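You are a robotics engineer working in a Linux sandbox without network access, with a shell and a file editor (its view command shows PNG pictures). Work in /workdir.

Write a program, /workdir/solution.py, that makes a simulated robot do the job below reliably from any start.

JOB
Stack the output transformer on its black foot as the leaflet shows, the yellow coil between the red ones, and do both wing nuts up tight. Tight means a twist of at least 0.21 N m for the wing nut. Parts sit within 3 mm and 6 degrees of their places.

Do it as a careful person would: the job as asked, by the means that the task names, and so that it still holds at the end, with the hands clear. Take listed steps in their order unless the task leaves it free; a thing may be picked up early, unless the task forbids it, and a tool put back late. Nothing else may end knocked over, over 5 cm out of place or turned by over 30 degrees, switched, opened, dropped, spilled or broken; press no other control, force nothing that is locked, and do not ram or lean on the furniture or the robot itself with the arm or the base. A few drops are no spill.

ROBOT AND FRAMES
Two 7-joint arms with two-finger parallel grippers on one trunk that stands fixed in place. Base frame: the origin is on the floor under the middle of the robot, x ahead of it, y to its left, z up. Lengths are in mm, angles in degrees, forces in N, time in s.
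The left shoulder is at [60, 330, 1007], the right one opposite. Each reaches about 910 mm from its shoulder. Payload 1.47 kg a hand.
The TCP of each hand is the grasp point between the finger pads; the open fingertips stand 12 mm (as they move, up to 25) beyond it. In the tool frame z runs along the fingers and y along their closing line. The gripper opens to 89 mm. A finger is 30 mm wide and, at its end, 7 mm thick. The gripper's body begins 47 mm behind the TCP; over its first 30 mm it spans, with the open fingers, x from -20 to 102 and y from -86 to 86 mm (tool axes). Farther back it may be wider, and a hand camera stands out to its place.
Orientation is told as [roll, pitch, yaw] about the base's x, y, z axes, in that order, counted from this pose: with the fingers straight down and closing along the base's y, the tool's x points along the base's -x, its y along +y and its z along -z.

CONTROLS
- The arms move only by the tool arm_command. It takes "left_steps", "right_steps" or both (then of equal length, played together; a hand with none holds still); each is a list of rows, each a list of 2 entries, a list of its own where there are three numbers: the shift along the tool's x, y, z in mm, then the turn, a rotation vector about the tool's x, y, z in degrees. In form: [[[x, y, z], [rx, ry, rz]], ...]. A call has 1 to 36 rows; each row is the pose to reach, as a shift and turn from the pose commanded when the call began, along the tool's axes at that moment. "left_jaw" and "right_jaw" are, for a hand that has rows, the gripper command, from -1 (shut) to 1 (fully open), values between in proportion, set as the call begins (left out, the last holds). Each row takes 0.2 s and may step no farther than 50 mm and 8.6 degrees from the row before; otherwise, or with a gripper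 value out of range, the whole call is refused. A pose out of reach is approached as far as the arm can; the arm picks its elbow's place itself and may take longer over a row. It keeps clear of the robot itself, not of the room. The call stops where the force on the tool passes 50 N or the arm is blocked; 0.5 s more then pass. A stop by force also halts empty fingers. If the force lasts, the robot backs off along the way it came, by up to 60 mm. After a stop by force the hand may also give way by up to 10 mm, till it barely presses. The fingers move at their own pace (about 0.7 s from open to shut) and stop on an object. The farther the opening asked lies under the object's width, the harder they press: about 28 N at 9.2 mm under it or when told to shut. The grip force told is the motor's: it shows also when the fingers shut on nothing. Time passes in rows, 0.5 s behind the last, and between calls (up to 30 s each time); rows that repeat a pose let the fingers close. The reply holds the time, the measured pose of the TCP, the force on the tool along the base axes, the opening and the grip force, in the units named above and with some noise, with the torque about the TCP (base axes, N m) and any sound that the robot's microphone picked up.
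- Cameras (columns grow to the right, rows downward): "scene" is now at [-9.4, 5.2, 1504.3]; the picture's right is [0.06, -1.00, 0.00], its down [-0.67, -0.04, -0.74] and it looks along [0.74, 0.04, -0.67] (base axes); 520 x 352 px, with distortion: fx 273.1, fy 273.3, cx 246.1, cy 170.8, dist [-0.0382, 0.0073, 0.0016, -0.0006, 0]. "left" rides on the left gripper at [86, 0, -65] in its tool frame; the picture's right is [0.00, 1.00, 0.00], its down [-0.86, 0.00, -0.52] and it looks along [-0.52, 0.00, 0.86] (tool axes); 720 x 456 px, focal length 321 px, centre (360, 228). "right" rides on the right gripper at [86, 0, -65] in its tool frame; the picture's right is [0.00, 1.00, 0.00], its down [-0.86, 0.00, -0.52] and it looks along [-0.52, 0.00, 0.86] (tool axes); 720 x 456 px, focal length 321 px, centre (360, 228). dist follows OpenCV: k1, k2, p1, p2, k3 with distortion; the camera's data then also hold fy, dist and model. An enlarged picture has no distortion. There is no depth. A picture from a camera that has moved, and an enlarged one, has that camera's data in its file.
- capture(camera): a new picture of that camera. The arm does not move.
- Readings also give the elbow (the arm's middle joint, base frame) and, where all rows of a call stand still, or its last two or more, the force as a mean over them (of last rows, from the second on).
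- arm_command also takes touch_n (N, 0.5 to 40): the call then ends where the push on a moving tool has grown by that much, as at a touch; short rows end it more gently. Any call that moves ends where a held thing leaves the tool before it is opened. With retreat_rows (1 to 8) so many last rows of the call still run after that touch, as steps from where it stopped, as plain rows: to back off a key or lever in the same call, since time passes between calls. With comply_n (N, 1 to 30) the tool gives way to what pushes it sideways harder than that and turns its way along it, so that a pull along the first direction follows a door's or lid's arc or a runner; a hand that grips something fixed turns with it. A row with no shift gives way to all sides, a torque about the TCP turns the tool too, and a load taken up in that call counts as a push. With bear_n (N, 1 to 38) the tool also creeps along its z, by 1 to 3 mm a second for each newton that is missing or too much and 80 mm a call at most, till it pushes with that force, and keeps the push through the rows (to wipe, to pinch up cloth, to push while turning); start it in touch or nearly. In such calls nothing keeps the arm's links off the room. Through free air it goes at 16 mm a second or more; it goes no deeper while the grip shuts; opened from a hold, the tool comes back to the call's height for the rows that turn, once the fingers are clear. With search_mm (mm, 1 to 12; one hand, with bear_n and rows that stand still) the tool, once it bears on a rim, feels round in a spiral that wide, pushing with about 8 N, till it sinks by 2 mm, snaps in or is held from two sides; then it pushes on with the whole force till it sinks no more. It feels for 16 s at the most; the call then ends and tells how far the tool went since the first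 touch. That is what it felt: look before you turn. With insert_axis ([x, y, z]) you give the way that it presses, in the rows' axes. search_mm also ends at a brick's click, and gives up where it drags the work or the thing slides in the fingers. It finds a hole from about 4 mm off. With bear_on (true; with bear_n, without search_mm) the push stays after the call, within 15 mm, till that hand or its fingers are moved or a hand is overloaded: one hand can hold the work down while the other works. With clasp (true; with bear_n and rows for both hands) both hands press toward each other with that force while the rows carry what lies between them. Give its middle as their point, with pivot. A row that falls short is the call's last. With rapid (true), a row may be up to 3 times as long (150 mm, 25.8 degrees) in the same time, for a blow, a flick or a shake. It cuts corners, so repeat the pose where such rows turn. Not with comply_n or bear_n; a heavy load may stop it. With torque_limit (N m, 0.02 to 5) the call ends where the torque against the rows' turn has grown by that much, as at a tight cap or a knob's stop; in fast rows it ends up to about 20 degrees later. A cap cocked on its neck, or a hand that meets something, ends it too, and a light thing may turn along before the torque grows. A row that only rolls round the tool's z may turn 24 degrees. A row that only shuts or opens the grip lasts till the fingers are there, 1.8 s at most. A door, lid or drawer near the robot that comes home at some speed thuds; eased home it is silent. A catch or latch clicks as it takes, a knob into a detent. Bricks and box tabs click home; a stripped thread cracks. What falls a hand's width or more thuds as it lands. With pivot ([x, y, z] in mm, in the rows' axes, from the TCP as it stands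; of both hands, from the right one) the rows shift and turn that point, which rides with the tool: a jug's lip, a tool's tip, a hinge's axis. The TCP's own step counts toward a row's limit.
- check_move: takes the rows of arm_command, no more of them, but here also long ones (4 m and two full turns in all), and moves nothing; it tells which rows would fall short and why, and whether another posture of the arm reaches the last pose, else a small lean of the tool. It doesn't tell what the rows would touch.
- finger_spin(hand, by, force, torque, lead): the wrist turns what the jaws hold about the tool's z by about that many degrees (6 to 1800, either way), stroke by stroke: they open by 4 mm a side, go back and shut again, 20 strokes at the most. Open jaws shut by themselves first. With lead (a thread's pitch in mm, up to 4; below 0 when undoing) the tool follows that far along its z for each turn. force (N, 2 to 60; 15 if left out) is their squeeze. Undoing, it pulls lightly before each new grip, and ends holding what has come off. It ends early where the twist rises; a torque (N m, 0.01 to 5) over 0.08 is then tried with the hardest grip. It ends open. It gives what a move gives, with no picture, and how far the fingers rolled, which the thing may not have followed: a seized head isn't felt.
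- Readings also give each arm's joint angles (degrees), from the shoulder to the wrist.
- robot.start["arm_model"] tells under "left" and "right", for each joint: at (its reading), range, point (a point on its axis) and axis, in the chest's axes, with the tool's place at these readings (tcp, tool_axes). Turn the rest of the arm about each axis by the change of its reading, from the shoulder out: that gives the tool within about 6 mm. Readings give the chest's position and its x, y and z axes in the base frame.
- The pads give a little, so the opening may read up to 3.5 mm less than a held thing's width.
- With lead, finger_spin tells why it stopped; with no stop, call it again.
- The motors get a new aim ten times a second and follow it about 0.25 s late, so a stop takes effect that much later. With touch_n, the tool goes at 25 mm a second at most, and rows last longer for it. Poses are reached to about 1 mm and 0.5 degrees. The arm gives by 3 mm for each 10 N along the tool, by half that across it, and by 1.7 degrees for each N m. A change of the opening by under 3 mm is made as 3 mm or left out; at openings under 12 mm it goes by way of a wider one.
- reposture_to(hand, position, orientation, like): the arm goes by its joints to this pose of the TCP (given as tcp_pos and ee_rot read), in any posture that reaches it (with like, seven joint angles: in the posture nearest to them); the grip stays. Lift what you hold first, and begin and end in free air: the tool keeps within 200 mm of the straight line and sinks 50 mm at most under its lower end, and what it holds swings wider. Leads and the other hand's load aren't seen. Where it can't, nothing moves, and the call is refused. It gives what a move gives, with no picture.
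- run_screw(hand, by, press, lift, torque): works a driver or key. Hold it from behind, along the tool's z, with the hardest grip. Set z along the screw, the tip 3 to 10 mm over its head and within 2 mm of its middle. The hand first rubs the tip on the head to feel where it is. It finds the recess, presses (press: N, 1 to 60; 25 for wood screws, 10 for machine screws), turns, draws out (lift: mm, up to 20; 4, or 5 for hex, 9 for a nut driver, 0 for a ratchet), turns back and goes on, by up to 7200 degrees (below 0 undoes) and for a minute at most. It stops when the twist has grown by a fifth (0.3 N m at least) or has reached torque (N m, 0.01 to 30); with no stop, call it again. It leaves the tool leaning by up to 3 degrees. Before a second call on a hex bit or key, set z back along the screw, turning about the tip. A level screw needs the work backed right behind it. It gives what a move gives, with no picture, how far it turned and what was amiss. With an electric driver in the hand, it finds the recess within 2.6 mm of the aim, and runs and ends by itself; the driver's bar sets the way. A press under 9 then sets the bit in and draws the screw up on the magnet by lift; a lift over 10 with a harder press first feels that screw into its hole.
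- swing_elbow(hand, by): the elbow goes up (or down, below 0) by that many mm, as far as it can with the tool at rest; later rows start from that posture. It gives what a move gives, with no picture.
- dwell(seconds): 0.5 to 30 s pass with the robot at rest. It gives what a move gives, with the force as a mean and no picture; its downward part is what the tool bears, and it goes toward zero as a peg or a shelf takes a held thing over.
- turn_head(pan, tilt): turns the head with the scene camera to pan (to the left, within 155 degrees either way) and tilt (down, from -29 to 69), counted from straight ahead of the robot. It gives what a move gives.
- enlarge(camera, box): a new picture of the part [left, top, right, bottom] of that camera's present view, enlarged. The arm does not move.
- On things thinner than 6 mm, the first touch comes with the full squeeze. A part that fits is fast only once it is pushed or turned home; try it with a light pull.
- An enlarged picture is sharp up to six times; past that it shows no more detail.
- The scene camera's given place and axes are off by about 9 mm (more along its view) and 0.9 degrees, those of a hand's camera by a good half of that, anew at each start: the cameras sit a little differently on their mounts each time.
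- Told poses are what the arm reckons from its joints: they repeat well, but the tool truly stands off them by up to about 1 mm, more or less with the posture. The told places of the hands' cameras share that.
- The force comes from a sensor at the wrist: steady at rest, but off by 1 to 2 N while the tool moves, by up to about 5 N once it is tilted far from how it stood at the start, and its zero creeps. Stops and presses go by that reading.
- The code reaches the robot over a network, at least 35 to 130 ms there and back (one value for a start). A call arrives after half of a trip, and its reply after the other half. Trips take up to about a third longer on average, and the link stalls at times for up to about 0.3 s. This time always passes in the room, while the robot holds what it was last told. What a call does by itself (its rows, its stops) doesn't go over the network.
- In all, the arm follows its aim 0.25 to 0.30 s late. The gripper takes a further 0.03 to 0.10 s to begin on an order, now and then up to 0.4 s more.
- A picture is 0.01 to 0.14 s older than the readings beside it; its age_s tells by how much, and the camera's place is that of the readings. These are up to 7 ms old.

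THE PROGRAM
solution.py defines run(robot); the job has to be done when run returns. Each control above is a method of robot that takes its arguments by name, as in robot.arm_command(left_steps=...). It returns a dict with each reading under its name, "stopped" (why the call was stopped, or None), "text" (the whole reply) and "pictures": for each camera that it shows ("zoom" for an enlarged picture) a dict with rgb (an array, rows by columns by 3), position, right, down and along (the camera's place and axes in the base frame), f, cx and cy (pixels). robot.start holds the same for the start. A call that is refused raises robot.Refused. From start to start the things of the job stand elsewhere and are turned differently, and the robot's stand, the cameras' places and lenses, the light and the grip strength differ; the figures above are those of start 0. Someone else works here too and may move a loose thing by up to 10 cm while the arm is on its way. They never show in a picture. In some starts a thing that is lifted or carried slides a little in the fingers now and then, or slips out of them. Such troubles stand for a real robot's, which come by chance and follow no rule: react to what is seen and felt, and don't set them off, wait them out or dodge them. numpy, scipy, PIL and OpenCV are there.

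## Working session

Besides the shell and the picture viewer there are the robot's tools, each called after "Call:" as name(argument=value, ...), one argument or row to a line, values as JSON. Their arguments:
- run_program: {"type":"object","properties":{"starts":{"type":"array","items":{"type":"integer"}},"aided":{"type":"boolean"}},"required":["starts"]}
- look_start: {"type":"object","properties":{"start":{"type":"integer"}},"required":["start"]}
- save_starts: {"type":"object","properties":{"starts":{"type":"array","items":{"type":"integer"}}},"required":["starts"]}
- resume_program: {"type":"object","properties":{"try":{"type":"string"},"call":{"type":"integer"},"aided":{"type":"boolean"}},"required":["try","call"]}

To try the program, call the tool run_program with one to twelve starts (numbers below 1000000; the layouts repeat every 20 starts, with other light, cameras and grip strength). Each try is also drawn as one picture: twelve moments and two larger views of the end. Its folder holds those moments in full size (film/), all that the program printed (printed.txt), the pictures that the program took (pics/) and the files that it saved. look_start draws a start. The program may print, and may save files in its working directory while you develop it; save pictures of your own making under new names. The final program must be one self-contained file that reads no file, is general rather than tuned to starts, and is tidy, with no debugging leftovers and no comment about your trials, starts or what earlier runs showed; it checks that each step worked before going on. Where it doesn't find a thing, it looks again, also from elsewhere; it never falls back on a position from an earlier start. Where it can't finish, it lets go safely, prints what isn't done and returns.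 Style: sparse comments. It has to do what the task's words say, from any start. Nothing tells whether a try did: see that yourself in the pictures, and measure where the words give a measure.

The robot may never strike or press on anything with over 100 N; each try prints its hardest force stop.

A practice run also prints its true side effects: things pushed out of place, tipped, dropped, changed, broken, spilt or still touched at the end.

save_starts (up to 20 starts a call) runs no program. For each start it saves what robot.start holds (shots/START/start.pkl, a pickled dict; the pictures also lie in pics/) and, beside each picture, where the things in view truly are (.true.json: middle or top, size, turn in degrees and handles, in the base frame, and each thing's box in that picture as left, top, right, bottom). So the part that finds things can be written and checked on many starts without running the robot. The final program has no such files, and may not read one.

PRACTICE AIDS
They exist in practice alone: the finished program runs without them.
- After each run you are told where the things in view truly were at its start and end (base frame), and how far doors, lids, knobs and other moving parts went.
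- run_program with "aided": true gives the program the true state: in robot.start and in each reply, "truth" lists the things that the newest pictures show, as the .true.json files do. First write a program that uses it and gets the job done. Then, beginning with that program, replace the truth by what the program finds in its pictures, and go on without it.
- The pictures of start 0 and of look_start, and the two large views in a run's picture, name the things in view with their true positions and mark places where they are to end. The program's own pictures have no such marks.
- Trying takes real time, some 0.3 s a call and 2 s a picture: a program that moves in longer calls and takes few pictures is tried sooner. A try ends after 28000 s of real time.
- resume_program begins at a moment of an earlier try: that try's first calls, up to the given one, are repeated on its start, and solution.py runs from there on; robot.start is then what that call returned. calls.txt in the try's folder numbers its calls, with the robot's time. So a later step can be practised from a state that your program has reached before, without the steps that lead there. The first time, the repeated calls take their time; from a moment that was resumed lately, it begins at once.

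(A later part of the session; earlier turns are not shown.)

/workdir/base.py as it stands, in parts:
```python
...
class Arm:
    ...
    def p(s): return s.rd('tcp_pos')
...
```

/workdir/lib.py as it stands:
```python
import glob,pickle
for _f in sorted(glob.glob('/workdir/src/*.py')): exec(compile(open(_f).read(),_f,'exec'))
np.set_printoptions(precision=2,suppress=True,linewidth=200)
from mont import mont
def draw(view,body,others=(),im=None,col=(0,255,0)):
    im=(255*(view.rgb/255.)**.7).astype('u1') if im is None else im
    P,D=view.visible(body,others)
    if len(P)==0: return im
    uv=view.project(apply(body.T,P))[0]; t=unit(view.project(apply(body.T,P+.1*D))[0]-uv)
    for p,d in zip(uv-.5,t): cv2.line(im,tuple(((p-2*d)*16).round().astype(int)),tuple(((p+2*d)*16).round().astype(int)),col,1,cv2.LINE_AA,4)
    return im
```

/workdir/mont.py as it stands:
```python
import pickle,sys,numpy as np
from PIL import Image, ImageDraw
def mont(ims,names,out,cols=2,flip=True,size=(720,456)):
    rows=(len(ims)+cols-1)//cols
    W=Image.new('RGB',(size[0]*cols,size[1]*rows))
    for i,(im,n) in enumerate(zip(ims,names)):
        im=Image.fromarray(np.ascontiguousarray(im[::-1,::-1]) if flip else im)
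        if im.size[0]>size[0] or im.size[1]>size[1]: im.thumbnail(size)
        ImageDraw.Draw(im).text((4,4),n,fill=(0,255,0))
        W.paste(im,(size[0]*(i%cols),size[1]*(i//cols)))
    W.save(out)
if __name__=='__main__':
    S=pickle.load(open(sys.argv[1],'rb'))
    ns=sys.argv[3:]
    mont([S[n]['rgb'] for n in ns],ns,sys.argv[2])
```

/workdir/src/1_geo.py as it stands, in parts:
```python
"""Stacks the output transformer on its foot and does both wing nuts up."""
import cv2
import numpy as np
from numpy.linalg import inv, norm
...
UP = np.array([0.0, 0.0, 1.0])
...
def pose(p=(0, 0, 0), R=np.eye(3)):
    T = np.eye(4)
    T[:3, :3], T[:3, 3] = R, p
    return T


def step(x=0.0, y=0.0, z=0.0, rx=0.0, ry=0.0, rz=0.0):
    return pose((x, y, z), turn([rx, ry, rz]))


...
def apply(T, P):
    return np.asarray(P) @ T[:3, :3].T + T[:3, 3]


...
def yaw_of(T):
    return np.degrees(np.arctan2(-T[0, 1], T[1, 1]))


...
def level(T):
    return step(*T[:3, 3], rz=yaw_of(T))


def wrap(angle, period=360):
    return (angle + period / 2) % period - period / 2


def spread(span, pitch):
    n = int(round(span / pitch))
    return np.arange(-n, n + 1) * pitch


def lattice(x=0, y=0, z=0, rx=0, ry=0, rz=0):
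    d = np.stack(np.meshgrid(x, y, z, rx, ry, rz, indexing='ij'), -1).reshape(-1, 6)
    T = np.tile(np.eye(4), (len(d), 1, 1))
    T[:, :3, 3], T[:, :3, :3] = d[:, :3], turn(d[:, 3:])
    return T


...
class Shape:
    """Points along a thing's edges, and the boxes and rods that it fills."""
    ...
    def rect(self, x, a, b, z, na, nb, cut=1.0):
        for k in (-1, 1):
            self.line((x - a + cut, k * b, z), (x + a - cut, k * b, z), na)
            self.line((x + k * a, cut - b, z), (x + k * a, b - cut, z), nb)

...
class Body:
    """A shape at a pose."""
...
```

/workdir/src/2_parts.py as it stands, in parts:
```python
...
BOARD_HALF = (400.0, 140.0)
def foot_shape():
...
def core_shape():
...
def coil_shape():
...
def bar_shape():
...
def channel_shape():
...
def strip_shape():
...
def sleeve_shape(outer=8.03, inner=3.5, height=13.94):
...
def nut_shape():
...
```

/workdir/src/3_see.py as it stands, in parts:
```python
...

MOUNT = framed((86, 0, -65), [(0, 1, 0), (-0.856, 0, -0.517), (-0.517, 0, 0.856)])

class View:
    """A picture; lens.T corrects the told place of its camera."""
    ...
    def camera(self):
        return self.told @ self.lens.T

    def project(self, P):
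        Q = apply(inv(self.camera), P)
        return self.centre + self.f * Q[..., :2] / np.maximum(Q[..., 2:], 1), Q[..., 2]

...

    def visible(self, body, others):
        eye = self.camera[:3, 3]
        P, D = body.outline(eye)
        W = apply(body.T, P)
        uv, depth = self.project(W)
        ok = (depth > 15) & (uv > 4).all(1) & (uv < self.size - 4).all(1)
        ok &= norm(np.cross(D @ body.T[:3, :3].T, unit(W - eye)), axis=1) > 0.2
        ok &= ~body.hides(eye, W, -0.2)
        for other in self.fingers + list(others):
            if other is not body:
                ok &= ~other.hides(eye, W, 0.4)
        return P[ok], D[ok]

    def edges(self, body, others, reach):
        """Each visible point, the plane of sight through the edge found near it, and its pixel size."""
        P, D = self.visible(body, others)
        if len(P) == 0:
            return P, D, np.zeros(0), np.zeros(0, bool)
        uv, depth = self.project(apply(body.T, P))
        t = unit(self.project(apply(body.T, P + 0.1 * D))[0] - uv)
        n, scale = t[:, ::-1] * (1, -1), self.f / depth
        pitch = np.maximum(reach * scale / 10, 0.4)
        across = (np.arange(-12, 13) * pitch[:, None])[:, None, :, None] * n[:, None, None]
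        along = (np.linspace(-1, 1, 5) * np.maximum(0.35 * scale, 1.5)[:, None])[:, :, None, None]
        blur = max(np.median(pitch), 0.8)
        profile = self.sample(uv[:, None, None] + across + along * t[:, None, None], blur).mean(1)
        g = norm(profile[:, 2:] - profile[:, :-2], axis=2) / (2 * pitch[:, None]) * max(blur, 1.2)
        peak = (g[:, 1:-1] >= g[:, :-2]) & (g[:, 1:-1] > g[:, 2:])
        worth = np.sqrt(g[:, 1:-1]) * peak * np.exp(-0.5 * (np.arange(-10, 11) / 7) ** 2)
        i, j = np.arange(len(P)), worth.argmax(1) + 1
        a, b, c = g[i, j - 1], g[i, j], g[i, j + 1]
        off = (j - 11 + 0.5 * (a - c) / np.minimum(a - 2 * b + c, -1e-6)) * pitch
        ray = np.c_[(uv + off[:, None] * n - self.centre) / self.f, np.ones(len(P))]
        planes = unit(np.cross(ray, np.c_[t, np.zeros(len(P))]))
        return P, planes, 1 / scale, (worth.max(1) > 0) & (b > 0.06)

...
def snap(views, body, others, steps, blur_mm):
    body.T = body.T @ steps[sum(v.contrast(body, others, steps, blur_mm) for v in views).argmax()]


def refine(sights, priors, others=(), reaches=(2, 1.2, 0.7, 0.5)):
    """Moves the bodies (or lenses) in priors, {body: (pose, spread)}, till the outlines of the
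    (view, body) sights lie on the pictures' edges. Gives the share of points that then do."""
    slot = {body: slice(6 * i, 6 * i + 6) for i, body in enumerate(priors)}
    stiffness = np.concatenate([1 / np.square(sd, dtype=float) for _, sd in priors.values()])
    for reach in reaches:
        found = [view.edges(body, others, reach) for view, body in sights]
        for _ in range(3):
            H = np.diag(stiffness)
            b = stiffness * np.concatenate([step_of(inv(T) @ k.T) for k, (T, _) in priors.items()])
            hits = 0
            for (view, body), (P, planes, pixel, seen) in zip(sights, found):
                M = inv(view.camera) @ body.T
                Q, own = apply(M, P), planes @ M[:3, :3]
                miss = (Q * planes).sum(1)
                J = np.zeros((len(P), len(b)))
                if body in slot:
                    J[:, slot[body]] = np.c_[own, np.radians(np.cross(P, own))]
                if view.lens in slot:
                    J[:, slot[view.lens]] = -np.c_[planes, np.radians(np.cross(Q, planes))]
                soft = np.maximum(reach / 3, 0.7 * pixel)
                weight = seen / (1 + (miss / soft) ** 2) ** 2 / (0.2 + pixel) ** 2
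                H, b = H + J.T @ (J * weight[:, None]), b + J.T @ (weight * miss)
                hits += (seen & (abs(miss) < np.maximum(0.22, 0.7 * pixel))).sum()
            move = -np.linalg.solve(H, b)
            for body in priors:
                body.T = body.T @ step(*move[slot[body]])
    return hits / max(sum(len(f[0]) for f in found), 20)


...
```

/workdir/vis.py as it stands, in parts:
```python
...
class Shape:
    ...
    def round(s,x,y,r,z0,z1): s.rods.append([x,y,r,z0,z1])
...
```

View /workdir/pics/m.png

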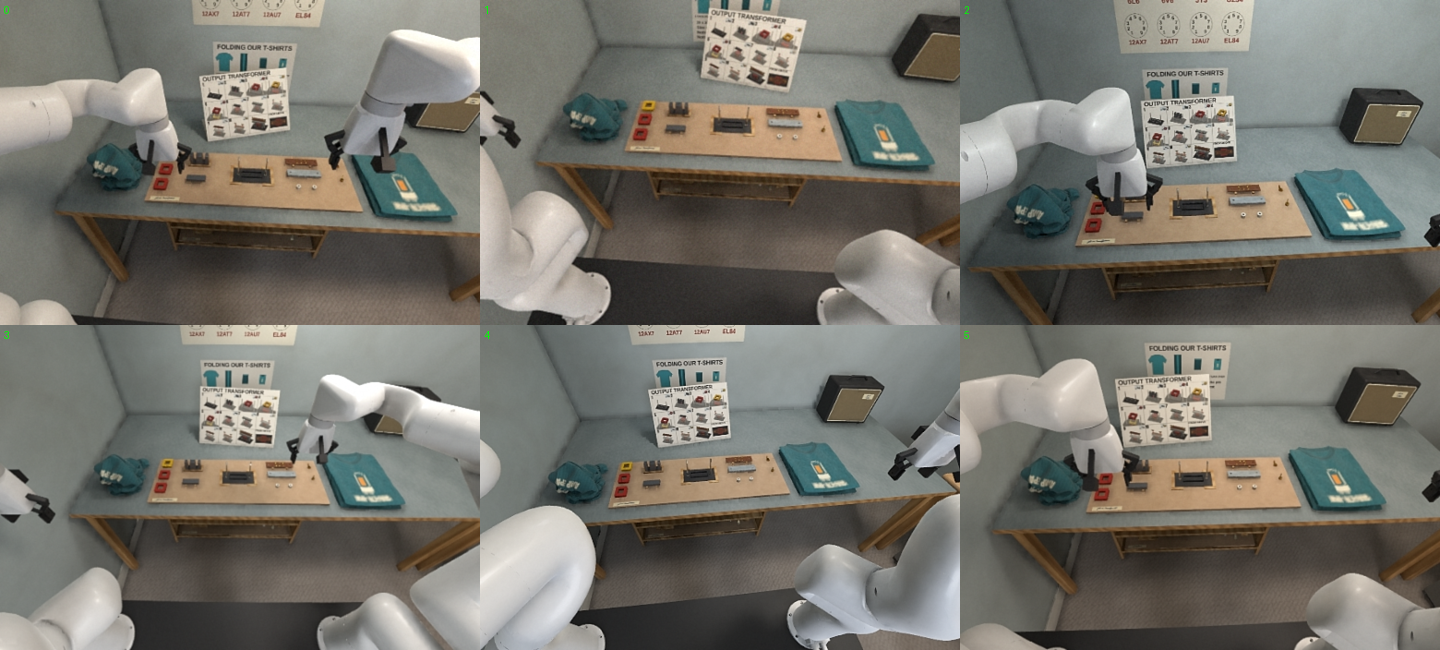

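```bash
cd /workdir && cat >> src/2_parts.py <<'EOF'
class Kind:
    """half: footprint; tint: mean and spread of its colour against the board's (see tints);
    low: where the fingertips end, over its bottom; stand: how high a rest may hold it."""

    def __init__(self, name, shape, half, height, tint, low=1.3, stand=0.0, symmetry=180):
        self.name, self.shape, self.half, self.height = name, shape, half, height
        self.tint, self.low, self.stand, self.symmetry = tint, low, stand, symmetry
        self.width = 2 * half[1]
        self.small = half[0] < 20


IRON = ((-0.6, -0.19, -0.24), (0.4, 0.07, 0.08))
FOOT = Kind('foot', foot_shape(), (75, 40), 3.55, ((-0.9, -0.17, -0.2), (0.6, 0.07, 0.08)))
CORE = Kind('core', core_shape(), (38, 12.7), 50.8, IRON, low=16)
RED = Kind('red coil', coil_shape(), (24.7, 27), 12.1, ((-1.2, 0.95, -0.08), (0.7, 0.35, 0.3)))
YELLOW = Kind('yellow coil', coil_shape(), (24.7, 27), 12.1, ((0, 0.05, 1.3), (0.5, 0.15, 0.4)))
BAR = Kind('bar', bar_shape(), (38, 12.7), 12.7, IRON, low=0.5, stand=8)
CHANNEL = Kind('channel', channel_shape(), (66.8, 16.5), 11.9, ((0.2, -0.21, -0.22), (0.4, 0.07, 0.08)),
               low=0.5, stand=5)
COLLAR = Kind('collar', sleeve_shape(), (8, 8), 13.94, ((0.42, -0.15, -0.17), (0.25, 0.07, 0.08)),
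              low=2, symmetry=30)
STRIP = Kind('strip', strip_shape(), (66.9, 17), 3.6, ((-0.33, 0.13, -0.05), (0.35, 0.06, 0.08)),
             low=-5, stand=8)
NUT = Kind('wing nut', nut_shape(), (13, 6.8), 8.95, ((0, 0.04, 0.6), (0.8, 0.16, 0.28)), low=1.5)


EOF
cat >> src/3_see.py <<'EOF'
# ---------------------------------------------------------------- finding things

def tints(rgb):
    """Logarithms of green, of red over green and of green over blue."""
    r, g, b = np.moveaxis(np.log(cv2.GaussianBlur(rgb.astype('f4'), (0, 0), 0.6) + 3), -1, 0)
    return np.dstack([g, r - g, g - b])


def is_tan(t):
    return (t[..., 0] > 4.1) & (abs(t[..., 1] - 0.21) < 0.11) & (abs(t[..., 2] - 0.28) < 0.13)


def find_board(picture):
    """The board's rough pose from the head camera; its known size tells its height."""
    mask = cv2.morphologyEx(is_tan(tints(picture['rgb'])).astype('u1'), cv2.MORPH_OPEN, np.ones((3, 3)))
    K = np.array([[picture['f'], 0, picture['cx']], [0, picture.get('fy', picture['f']), picture['cy']], [0, 0, 1]])
    eye, axes = np.array(picture['position']), np.array([picture[k] for k in ('right', 'down', 'along')])
    best, least = None, 0.25
    for blob in cv2.findContours(mask, cv2.RETR_EXTERNAL, cv2.CHAIN_APPROX_NONE)[0]:
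        if cv2.contourArea(blob) < 800:
            continue
        flat = cv2.undistortPoints(blob + 0.5, K, np.array(picture.get('dist', np.zeros(5)), float))[:, 0]
        rays = np.c_[flat, np.ones(len(flat))] @ axes
        if rays[:, 2].max() > -0.1:
            continue
        ground = (1000 * rays[:, :2] / -rays[:, 2:]).astype('f4')
        middle, (a, b), angle = cv2.minAreaRect(ground)
        scale = 2 * BOARD_HALF[0] / max(a, b)
        misfit = abs(np.log(min(a, b) * scale / (2 * BOARD_HALF[1])))
        if misfit < least and cv2.contourArea(ground) > 0.6 * a * b:
            place = eye + scale * np.r_[middle, -1000]
            best, least = step(*place, rz=wrap(angle + 90 * (b > a) - 90, 180) + 90), misfit
    return best


def fit_board(view, rough):
    """The board's pose from its long edges in a hand's picture."""
    s = Shape()
    s.rect(0, *BOARD_HALF, 0, 100, 20, 4)
    board = Body(s, rough)
    snap([view], board, (), lattice(0, spread(48, 4), spread(60, 4), rz=spread(4, 1)), 3.0)
    snap([view], board, (), lattice(spread(60, 2)), 2.0)
    share = refine([(view, board)], {board: (rough, [50, 50, 50, 0.01, 0.01, 5])}, reaches=(10, 6, 3, 2))
    return level(board.T) if share > 0.4 else None


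def spot(view, kind, board, most=4):
    """Rough poses where the picture shows a kind's colour in the shape of its footprint."""
    t = tints(view.rgb)
    tan = is_tan(t)
    if tan.mean() < 0.02:
        return []
    mean, sd = np.array(kind.tint)
    likeness = np.exp(-0.5 * (((t - np.median(t[tan], axis=0) - mean) / sd) ** 2).sum(-1) ** 2 / 4)
    cell = 1.0 if kind.small else 2.0
    grid = np.meshgrid(spread(BOARD_HALF[0] + 130, cell), spread(BOARD_HALF[1] + 130, cell))
    P = apply(board, np.dstack([*grid, np.full(grid[0].shape, kind.stand + kind.height)]))
    plan = cv2.remap(likeness.astype('f4'), (view.project(P)[0] - 0.5).astype('f4'), None, cv2.INTER_LINEAR)
    a, b = kind.half
    x, y = np.meshgrid(*[spread(np.hypot(a, b) + 10, cell)] * 2)
    yaws = [0] if kind is COLLAR else np.arange(0, 180, 30 if kind.small else 7.5)
    scores = []
    for yaw in np.radians(yaws):
        u, v = abs(x * np.cos(yaw) + y * np.sin(yaw)), abs(y * np.cos(yaw) - x * np.sin(yaw))
        out = np.maximum(u - a, v - b)
        inside, around = out < -1, (out > 3) & (out < 10)
        scores.append(cv2.filter2D(plan, -1, (inside / inside.sum() - around / around.sum()).astype('f4')))
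    score, which = np.max(scores, 0), np.argmax(scores, 0)
    found = []
    while len(found) < most and score.max() > 0.18:
        i = np.unravel_index(score.argmax(), score.shape)
        found.append(step(*P[i] - UP * kind.height, rz=yaw_of(board) + yaws[which[i]]))
        score[norm(P - P[i], axis=-1) < max(min(a, b) * 1.5, a, 18)] = 0
    return found


def fit_standing(view, kind, body, others, span, rise):
    """Fits an upright thing that stands within span (sideways) and rise (in height) of its pose."""
    start = body.T = level(body.T)
    ray = inv(body.T)[:3, :3] @ (body.T[:3, 3] - view.camera[:3, 3])
    along_sight = [step(*ray * z / ray[2]) for z in spread(rise, 3)]
    pitch = max(span / 6, 0.7) if kind.small else max(span / 6, 1.2)
    turns = 0 if kind is COLLAR else spread(90, 7.5) if kind is NUT else spread(min(span, 9), 1.5)
    steps = lattice(spread(span, pitch), spread(span, pitch), rz=turns)
    snap([view], body, others, np.concatenate([s @ steps for s in along_sight]), 0.7 * pitch)
    sd = [span, span, max(rise, 0.2), 0.05, 0.05, 0.01 if kind is COLLAR else 10]
    prior = step(*body.T[:2, 3], start[2, 3], rz=yaw_of(body.T))
    return refine([(view, body)], {body: (prior, sd)}, others, (1.5 * pitch, 1.5, 1, 0.7, 0.5))


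EOF
cat > t.py <<'EOF'
from lib import *
import time
L=pickle.load(open('lens.pkl','rb'))
e=[]
for i in range(20):
    s=pickle.load(open(f'shots/{i}/start.pkl','rb')); T=find_board(s['pictures']['scene'])
    e.append(np.r_[T[:3,3]-(686,-50,757),yaw_of(T)-90] if T is not None else [999]*4)
print(np.array(e).T.round())
TR={FOOT:[(696,-50,757)],CORE:[(756,170,757)],BAR:[(656,170,765)],RED:[(624,305,757),(706,305,757)],YELLOW:[(788,305,757)],CHANNEL:[(711,-260,762)],STRIP:[(781,-260,765)],COLLAR:[(641,-230,757),(641,-290,757)],NUT:[(691,-410,757),(771,-410,757)]}
for f in sorted(glob.glob('runs/008*/S.pkl'))[:5]:
    S=pickle.load(open(f,'rb')); rough=find_board(S['scene'])
    for side in('left','right'):
        v=View(S[side+'_survey'],Body(None,L[f,side]),88.7); t0=time.time()
        B=fit_board(v,rough); print(f[14:17],side,rough[:3,3]-(686,-50,757),B[:3,3]-(686,-50,757),round(yaw_of(B),2))
        o=''
        for k in TR:
            o+=' | '+k.name[:4]
            for T in spot(v,k,B):
                b=Body(k.shape,T); q=fit_standing(v,k,b,(),5 if k.small else 12,3 if k.stand else 0)
                d=min(norm(b.T[:3,3]-p) for p in TR[k]); o+=' %.0f:%.2f'%(d,q)
        print('   ',o,'%.1fs'%(time.time()-t0))
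EOF
time python3 t.py
```

```text
[[    2.     1.    27.    -9.     6.     2.    -9.   -17.    -8.    18.     5.    -9.   894.    -9.    -7.   827.    -7.   -13.   860.    -9.]
 [   -6.    -1.    -8.     8.     6.     2.   -18.   -11.    35.   -24.   -12.    -8.  -393.   -10.    12. -1329.    -5.     3. -1326.    -3.]
 [    5.     1.     4.    -8.    -3.     5.    15.     9.    -0.   -27.   -21.    10. -2090.     5.   -17.  -140.   -12.     2.  -134.    11.]
 [   -0.     0.     0.    -0.    -0.     0.    -1.    -1.    -1.     1.    -1.    -1.    -0.    -1.     0.    44.    -0.    -1.    46.     1.]]
100 left [-9.05 15.58  9.28] [ 1.67  1.55 -0.72] 89.93
     | foot 2:0.59 450:0.41 86:0.35 229:0.36 | core 2:0.88 91:0.35 143:0.44 227:0.59 | bar 2:0.93 102:0.75 154:0.66 268:0.79 | red  2:0.48 1:0.60 40:0.43 25:0.46 | yell 3:0.88 38:0.38 28:0.47 | chan 203:0.57 233:0.46 751:0.15 361:0.54 | stri | coll 274:0.54 252:0.47 164:0.00 180:0.41 | wing 296:0.35 435:0.32 446:0.37 712:0.30 7.7s
100 right [-9.05 15.58  9.28] [-0.53  1.49  0.87] 89.92
     | foot 1:0.59 449:0.00 150:0.27 84:0.35 | core 304:0.35 613:0.33 197:0.41 601:0.36 | bar 293:0.62 265:0.61 230:0.57 413:0.39 | red  | yell | chan 1:0.96 211:0.44 195:0.58 215:0.41 | stri 1:0.87 71:0.31 73:0.34 | coll 310:0.33 1:0.92 1:0.88 291:0.39 | wing 1:0.83 429:0.34 1:0.80 439:0.44 7.9s
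101 left [-8.39  0.14 -4.28] [ 0.3  -0.66 -1.3 ] 90.03
     | foot 2:0.56 334:0.51 402:0.50 286:0.38 | core 89:0.38 1:0.84 281:0.36 230:0.55 | bar 1:0.95 100:0.60 157:0.48 224:0.32 | red  3:0.40 1:0.99 40:0.47 27:0.32 | yell 1:0.97 41:0.41 28:0.34 | chan 216:0.34 210:0.50 375:0.47 618:0.39 | stri | coll 175:0.41 131:0.45 140:0.54 247:0.39 | wing 294:0.31 304:0.00 294:0.62 432:0.40 7.5s
101 right [-8.39  0.14 -4.28] [-0.03 -0.28 -0.84] 90.0
     | foot 1:0.54 596:0.00 331:0.18 159:0.16 | core 302:0.31 317:0.24 616:0.39 619:0.43 | bar 294:0.72 273:0.61 182:0.40 632:0.48 | red  | yell | chan 1:0.86 208:0.56 208:0.54 260:0.45 | stri 1:0.92 69:0.28 72:0.27 | coll 1:0.76 1:0.81 314:0.38 297:0.39 | wing 1:0.78 437:0.36 428:0.39 290:0.35 7.6s
103 left [-12.91   3.69 -14.85] [-2.13  0.59 -2.83] 89.91
     | foot 3:0.70 448:0.36 160:0.20 221:0.36 | core 94:0.28 3:0.80 149:0.40 230:0.46 | bar 3:0.91 102:0.56 157:0.33 271:0.55 | red  4:0.44 4:0.56 41:0.49 27:0.41 | yell 3:0.98 27:0.45 25:0.45 42:0.38 | chan 219:0.61 193:0.51 534:0.50 377:0.52 | stri | coll 67:0.61 244:0.35 82:0.68 47:0.43 | wing 307:0.00 308:0.00 309:0.15 445:0.31 7.1s
103 right [-12.91   3.69 -14.85] [-11.84   1.24  46.77] 89.96
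     | foot 58:0.37 223:0.59 180:0.15 247:0.31 | core 572:0.43 286:0.23 572:0.41 584:0.31 | bar 193:0.20 602:0.61 310:0.54 593:0.44 | red  | yell | chan 46:0.42 168:0.52 304:0.48 162:0.53 | stri 47:0.38 82:0.24 84:0.23 | coll 50:0.32 50:0.32 243:0.34 270:0.22 | wing 54:0.48 274:0.50 397:0.32 387:0.35 7.4sTraceback (most recent call last):
  File "/workdir/t.py", line 14, in <module>
    B=fit_board(v,rough); print(f[14:17],side,rough[:3,3]-(686,-50,757),B[:3,3]-(686,-50,757),round(yaw_of(B),2))
                                                                        ~^^^^^^
TypeError: 'NoneType' object is not subscriptable

real	0m46.388s
user	0m44.229s
sys	0m1.492s
```

```bash
cd /workdir && python3 - <<'EOF'
s=open('src/3_see.py').read()
s=s.replace("return P, D, np.zeros(0), np.zeros(0, bool)","return P, D, np.zeros(0), np.zeros(0)")
s=s.replace("return P, planes, 1 / scale, (worth.max(1) > 0) & (b > 0.06)","return P, planes, 1 / scale, b * (worth.max(1) > 0)")
s=s.replace("(P, planes, pixel, seen) in zip","(P, planes, pixel, strength) in zip")
s=s.replace("weight = seen / (1","weight = firm / (1").replace("                soft = np.max","                firm = np.clip((strength - 0.05) / FIRM, 0, 1)\n                soft = np.max")
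s=s.replace("hits += (seen & (abs(miss) < np.maximum(0.22, 0.7 * pixel))).sum()","hits += firm[abs(miss) < np.maximum(0.22, 0.6 * pixel)].sum()")
s=s.replace("MOUNT = framed","FIRM = 0.15\nMOUNT = framed")
s=s.replace('''    board = Body(s, rough)
''','''    board, view = Body(s, rough), copy(view)
    tan = cv2.morphologyEx(is_tan(tints(view.rgb)).astype('u1'), cv2.MORPH_OPEN, np.ones((3, 3)))
    view.rgb, view.blurred = np.dstack([tan * 100] * 3), {}
''')
s=s.replace("found.append(step(*P[i] - UP * kind.height, rz=yaw_of(board) + yaws[which[i]]))","found.append((score[i], step(*P[i] - UP * kind.height, rz=yaw_of(board) + yaws[which[i]])))")
s=s.replace('''    cell = 1.0 if''','''    likeness[view.hidden()] = 0
    cell = 1.0 if''')
s=s.replace('''    def visible(self''','''    def hidden(self):
        """The pixels that the fingers may cover."""
        mask = np.zeros(self.rgb.shape[:2], 'u1')
        for body in self.fingers:
            for lo, hi in body.shape.boxes:
                uv = self.project(apply(body.T, list(product(*zip(lo, hi)))))[0]
                cv2.fillConvexPoly(mask, cv2.convexHull(np.clip(uv, -9999, 9999).astype('i4')), 1)
        return mask > 0

    def visible(self''')
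open('src/3_see.py','w').write(s)
s=open('src/1_geo.py').read()
s=s.replace('import cv2\n','from copy import copy\nfrom itertools import product\n\nimport cv2\n')
open('src/1_geo.py','w').write(s)
EOF
cat > t.py <<'EOF'
from lib import *
import time
L=pickle.load(open('lens.pkl','rb'))
ims=[]
for i in (12,15,18):
    s=pickle.load(open(f'shots/{i}/start.pkl','rb')); p=s['pictures']['scene']; ims+=[p['rgb'],np.dstack([is_tan(tints(p['rgb']))*255]*3).astype('u1')]
mont(ims[::2]+ims[1::2],['']*6,'pics/m.png',cols=3,flip=False,size=(400,271))
TR={FOOT:[(696,-50,757)],CORE:[(756,170,757)],BAR:[(656,170,765)],RED:[(624,305,757),(706,305,757)],YELLOW:[(788,305,757)],CHANNEL:[(711,-260,762)],STRIP:[(781,-260,765)],COLLAR:[(641,-230,757),(641,-290,757)],NUT:[(691,-410,757),(771,-410,757)]}
R={k:([],[]) for k in TR}; E=[]
for f in sorted(glob.glob('runs/008*/S.pkl')):
    S=pickle.load(open(f,'rb')); rough=find_board(S['scene'])
    if rough is None or norm(rough[:3,3]-(686,-50,757))>100: print(f,'scene fails'); continue
    for side in('left','right'):
        v=View(S[side+'_survey'],Body(None,L[f,side]),88.7); t0=time.time()
        B=fit_board(v,rough); E.append(np.r_[B[:3,3]-(686,-50,757),yaw_of(B)-90])
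        for k in TR:
            for sc,T in spot(v,k,B,3):
                b=Body(k.shape,T); q=fit_standing(v,k,b,(),5 if k.small else 12,3 if k.stand else 0)
                d=min(norm(b.T[:3,3]-p) for p in TR[k]); R[k][int(d>6)].append((sc,q,d))
print(np.mean(E,0),np.std(E,0),abs(np.array(E)).max(0))
for k in R:
    a,b=map(np.array,R[k]); print(k.name,len(a),'true min',a.min(0),'mean',a.mean(0),'| false',len(b),b[np.argsort(-b[:,0]*b[:,1])[:3]].tolist().__repr__()[:0],b[np.argsort(-b[:,0]*b[:,1])[:3]].ravel() if len(b) else '') if len(b) else print(k.name,len(a),a.min(0),a.mean(0))
EOF
time python3 t.py
```

```text
runs/008_start104/S.pkl scene fails
runs/008_start106/S.pkl scene fails
runs/008_start109/S.pkl scene fails
runs/008_start115/S.pkl scene fails
runs/008_start116/S.pkl scene fails
runs/008_start118/S.pkl scene fails
[  2.07  -6.39 -10.4   -0.05] [ 5.46 15.04 21.75  0.07] [15.98 45.23 62.87  0.19]
foot 9 true min [0.84 0.45 0.43] mean [0.88 0.51 1.97] | false 27  [ 0.88  0.6   6.47  0.53  0.41 91.33  0.5   0.4  86.09]
core 5 true min [0.84 0.61 0.61] mean [0.88 0.75 2.46] | false 31  [  0.81   0.36  63.9    0.99   0.29 127.2    0.86   0.31  89.28]
bar 5 true min [0.99 0.79 0.85] mean [0.99 0.9  2.16] | false 31  [  0.89   0.67 102.     0.93   0.55  99.5    0.9    0.53  65.04]
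red coil 9 true min [0.52 0.37 0.83] mean [0.66 0.67 2.58] | false 9  [ 0.73  0.81  6.4   0.54  0.38 71.83  0.36  0.5  68.96]
yellow coil 4 true min [0.71 0.82 0.6 ] mean [0.71 0.9  1.83] | false 10  [ 0.7   0.85  6.13  0.35  0.47 68.98  0.35  0.4  70.97]
channel 5 true min [0.98 0.74 0.98] mean [0.98 0.81 1.22] | false 31  [  0.82   0.46 204.7    0.77   0.46 197.9    0.75   0.46 194.17]
strip 5 true min [0.74 0.8  0.46] mean [0.8  0.84 1.01] | false 13  [ 0.54  0.36 54.25  0.31  0.23 72.25  0.37  0.2  75.54]
collar 10 true min [0.73 0.63 0.41] mean [0.76 0.69 1.14] | false 26  [  0.75   0.39 314.72   0.72   0.39  58.86   0.67   0.4  312.83]
wing nut 6 true min [0.43 0.69 0.44] mean [0.56 0.72 1.53] | false 30  [  0.57   0.45  61.16   0.5    0.52 294.84   0.57   0.44  61.96]
real	1m23.802s
user	1m16.540s
sys	0m3.426s
```

View /workdir/pics/m.png

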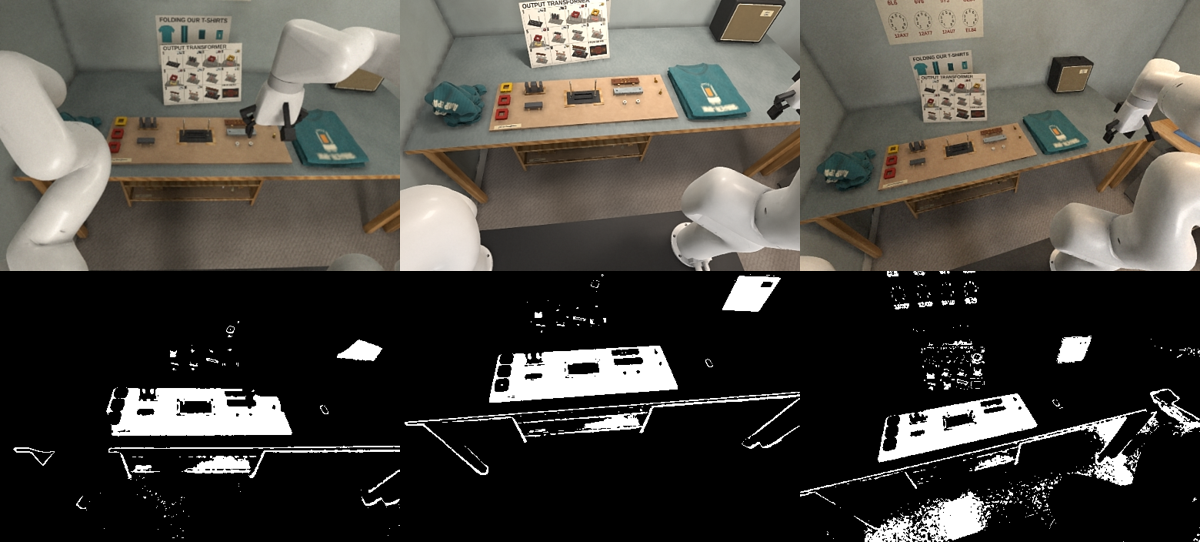

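```bash
cd /workdir && python3 - <<'EOF'
s=open('src/3_see.py').read()
a=s.index("    best, least = None, 0.25"); b=s.index("def fit_board")
s=s[:a]+'''    blobs = cv2.findContours(mask, cv2.RETR_EXTERNAL, cv2.CHAIN_APPROX_NONE)[0]
    for blob in sorted(blobs, key=cv2.contourArea, reverse=True)[:4]:
        flat = cv2.undistortPoints(blob + 0.5, K, np.array(picture.get('dist', np.zeros(5)), float))[:, 0]
        rays = np.c_[flat, np.ones(len(flat))] @ axes
        if rays[:, 2].max() > -0.1 or cv2.contourArea(blob) < 800:
            continue
        ground = (1000 * rays[:, :2] / -rays[:, 2:]).astype('f4')
        middle, (a, b), angle = cv2.minAreaRect(ground)
        scale = 2 * BOARD_HALF[0] / max(a, b)
        place = eye + scale * np.r_[middle, -1000]
        shaped = abs(min(a, b) * scale / (2 * BOARD_HALF[1]) - 1) < 0.15 and cv2.contourArea(ground) > 0.7 * a * b
        if shaped and norm(place[:2]) < 1000 and 500 < place[2] < 1100:
            return step(*place, rz=(angle + 90 * (b > a)) % 180)
    return None


'''+s[b:]
open('src/3_see.py','w').write(s)
EOF
cat > t2.py <<'EOF'
from lib import *
L=pickle.load(open('lens.pkl','rb'))
ims=[];ns=[]
for i in range(20):
    s=pickle.load(open(f'shots/{i}/start.pkl','rb')); T=find_board(s['pictures']['scene'])
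    if T is None or norm(T[:3,3]-(686,-50,757))>40: print(i,None if T is None else T[:3,3])
for f in sorted(glob.glob('runs/008*/S.pkl')):
    S=pickle.load(open(f,'rb')); rough=find_board(S['scene'])
    if rough is None or norm(rough[:3,3]-(686,-50,757))>40:
        print(f,None if rough is None else rough[:3,3]); p=S['scene']; ims+=[p['rgb'],np.dstack([is_tan(tints(p['rgb']))*255]*3).astype('u1')]; ns+=[f[14:17]]*2; rough=step(700,-40,740,rz=91)
    for side in('left','right'):
        v=View(S[side+'_survey'],Body(None,L[f,side]),88.7); B=fit_board(v,rough)
        if B is None or norm(B[:3,3]-(686,-50,757))>4: print(f,side,rough[:3,3],None if B is None else B[:3,3]); ims+=[v.rgb,np.dstack([is_tan(tints(v.rgb))*255]*3).astype('u1')]; ns+=[f[14:17]+side]*2
mont(ims[:12],ns[:12],'pics/m.png',cols=4,flip=False,size=(360,240))
EOF
python3 t2.py
```

```text
9 [704.32 -74.39 729.73]
12 [723.81 -55.47 707.68]
runs/008_start103/S.pkl left [673.09 -46.31 742.15] [683.6  -48.46 751.35]
runs/008_start104/S.pkl [693.93 -86.47 730.4 ]
runs/008_start104/S.pkl left [700. -40. 740.] [687.52 -47.51 753.49]
runs/008_start106/S.pkl left [677.79 -43.56 737.89] [687.59 -53.91 758.72]
runs/008_start113/S.pkl [748.2  -81.28 694.1 ]
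runs/008_start115/S.pkl right [673.12 -43.48 770.15] [686.99 -51.18 752.14]
```

View /workdir/pics/m.png

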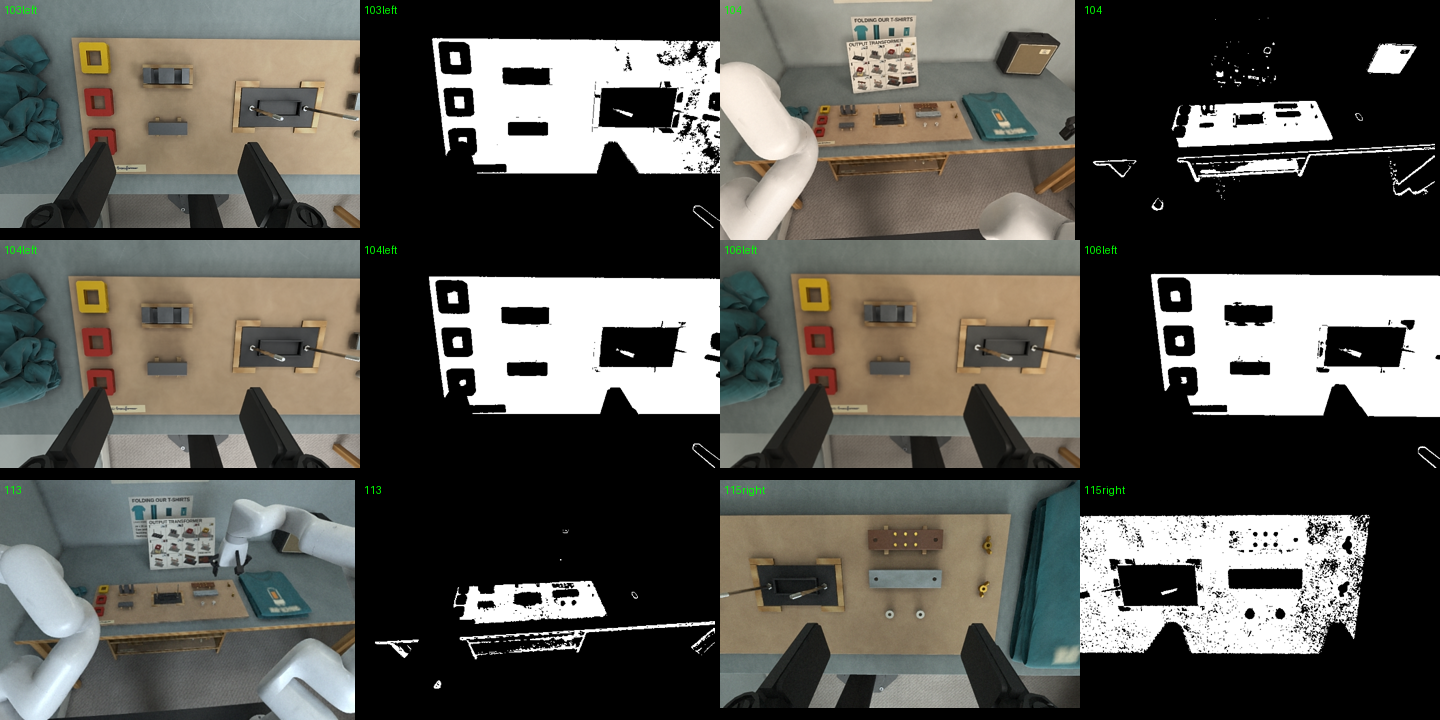

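```bash
cd /workdir && python3 - <<'EOF'
s=open('src/3_see.py').read()
a=s.index("def is_tan"); b=s.index("def find_board")
s=s[:a]+'''def against_board(rgb):
    """Tints less those of the tan board, or None if no board shows."""
    t = tints(rgb)
    tan = (t[..., 0] > 4.2) & (abs(t[..., 1] - 0.2) < 0.15) & (abs(t[..., 2] - 0.28) < 0.16)
    tan = cv2.erode((tan & (t[..., 1] + t[..., 2] > 0.26)).astype('u1'), np.ones((5, 5)))
    count, label, stats, _ = cv2.connectedComponentsWithStats(tan)
    if count < 2 or stats[1:, -1].max() < 300:
        return None
    return t - np.median(t[label == 1 + stats[1:, -1].argmax()], axis=0)


def is_board(t):
    return (t[..., 0] > -0.7) & (abs(t[..., 1]) < 0.11) & (abs(t[..., 2]) < 0.11)


'''+s[b:]
s=s.replace("""    mask = cv2.morphologyEx(is_tan(tints(picture['rgb'])).astype('u1'), cv2.MORPH_OPEN, np.ones((3, 3)))
""","""    t = against_board(picture['rgb'])
    if t is None:
        return None
    mask = cv2.morphologyEx(is_board(t).astype('u1'), cv2.MORPH_OPEN, np.ones((3, 3)))
""")
s=s.replace("""    s = Shape()
    s.rect(0, *BOARD_HALF""","""    t = against_board(view.rgb)
    if t is None:
        return None
    s = Shape()
    s.rect(0, *BOARD_HALF""")
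s=s.replace("""    tan = cv2.morphologyEx(is_tan(tints(view.rgb)).astype('u1'), cv2.MORPH_OPEN, np.ones((3, 3)))
    view.rgb, view.blurred = np.dstack([tan * 100] * 3), {}
""","""    warmth = np.clip(1 - abs(t[..., 1] + t[..., 2]) / 0.44, 0, 1) * (t[..., 0] > -0.7)
    view.rgb, view.blurred = np.dstack([200 + 300 * warmth] * 3), {}
""")
s=s.replace("""    t = tints(view.rgb)
    tan = is_tan(t)
    if tan.mean() < 0.02:
        return []
""","""    t = against_board(view.rgb)
    if t is None:
        return []
""").replace("t - np.median(t[tan], axis=0) - mean","t - mean")
s=s.replace("""    found = []
    while""","""    score[(abs(grid[0]) > BOARD_HALF[0]) | (abs(grid[1]) > BOARD_HALF[1])] *= 0.5
    found = []
    while""")
open('src/3_see.py','w').write(s)
EOF
python3 t2.py; python3 t.py
```

```text
12 [723.96 -55.43 707.67]
16 None
runs/008_start104/S.pkl [694.42 -86.57 729.88]Traceback (most recent call last):
  File "/workdir/t2.py", line 10, in <module>
    print(f,None if rough is None else rough[:3,3]); p=S['scene']; ims+=[p['rgb'],np.dstack([is_tan(tints(p['rgb']))*255]*3).astype('u1')]; ns+=[f[14:17]]*2; rough=step(700,-40,740,rz=91)
                                                                                             ^^^^^^
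NameError: name 'is_tan' is not defined
Traceback (most recent call last):
  File "/workdir/t.py", line 6, in <module>
    s=pickle.load(open(f'shots/{i}/start.pkl','rb')); p=s['pictures']['scene']; ims+=[p['rgb'],np.dstack([is_tan(tints(p['rgb']))*255]*3).astype('u1')]
                                                                                                          ^^^^^^
NameError: name 'is_tan' is not defined
```

```bash
cd /workdir && sed -i 's/is_tan(tints(\([^)]*\)))/is_board(against_board(\1))/g' t.py t2.py && sed -i 's/for i in (12,15,18)/for i in (12,16,18)/' t.py && python3 t2.py; python3 t.py
```

```text
12 [723.96 -55.43 707.67]
16 None
runs/008_start104/S.pkl [694.42 -86.57 729.88]
runs/008_start106/S.pkl left [679.95 -44.05 734.06] [687.73 -54.23 760.01]
runs/008_start113/S.pkl [738.39 -81.86 705.25]
[ 0.18 -3.53  1.14 -0.03] [ 1.03 13.97  0.92  0.1 ] [ 2.18 68.93  3.01  0.23]
foot 24 true min [0.79 0.44 0.97] mean [0.87 0.51 2.68] | false 48  [  0.32   0.33 229.67   0.28   0.33  88.63   0.3    0.29  82.55]
core 12 true min [0.84 0.59 0.59] mean [0.9  0.77 1.82] | false 60  [ 0.87  0.37 88.45  0.85  0.35 89.46  0.88  0.32 90.05]
bar 12 true min [0.98 0.88 0.46] mean [0.99 0.94 1.58] | false 60  [  0.9    0.71 101.97   0.89   0.7  101.89   0.94   0.63  99.38]
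red coil 21 true min [0.38 0.39 1.07] mean [0.67 0.75 2.49] | false 14  [ 0.76  0.82  6.32  0.59  0.85  6.15  0.3   0.45 40.62]
yellow coil 12 true min [0.35 0.74 0.9 ] mean [0.69 0.87 2.31] | false 12  [ 0.18  0.55 42.16  0.19  0.5  39.47  0.2   0.41 24.86]
channel 12 true min [0.98 0.7  0.85] mean [0.98 0.82 1.28] | false 60  [  0.68   0.5  192.97   0.67   0.49 195.76   0.67   0.47 197.22]
strip 12 true min [0.63 0.8  0.39] mean [0.79 0.85 1.34] | false 24  [ 0.29  0.29 84.12  0.31  0.25 71.37  0.31  0.24 72.83]
collar 24 true min [0.71 0.57 0.41] mean [0.75 0.69 1.75] | false 46  [  0.43   0.55 327.29   0.51   0.41  67.52   0.58   0.34  67.59]
wing nut 16 true min [0.43 0.59 0.24] mean [0.56 0.7  1.97] | false 56  [  0.44   0.34 425.67   0.45   0.32 433.19   0.43   0.33 278.57]
```

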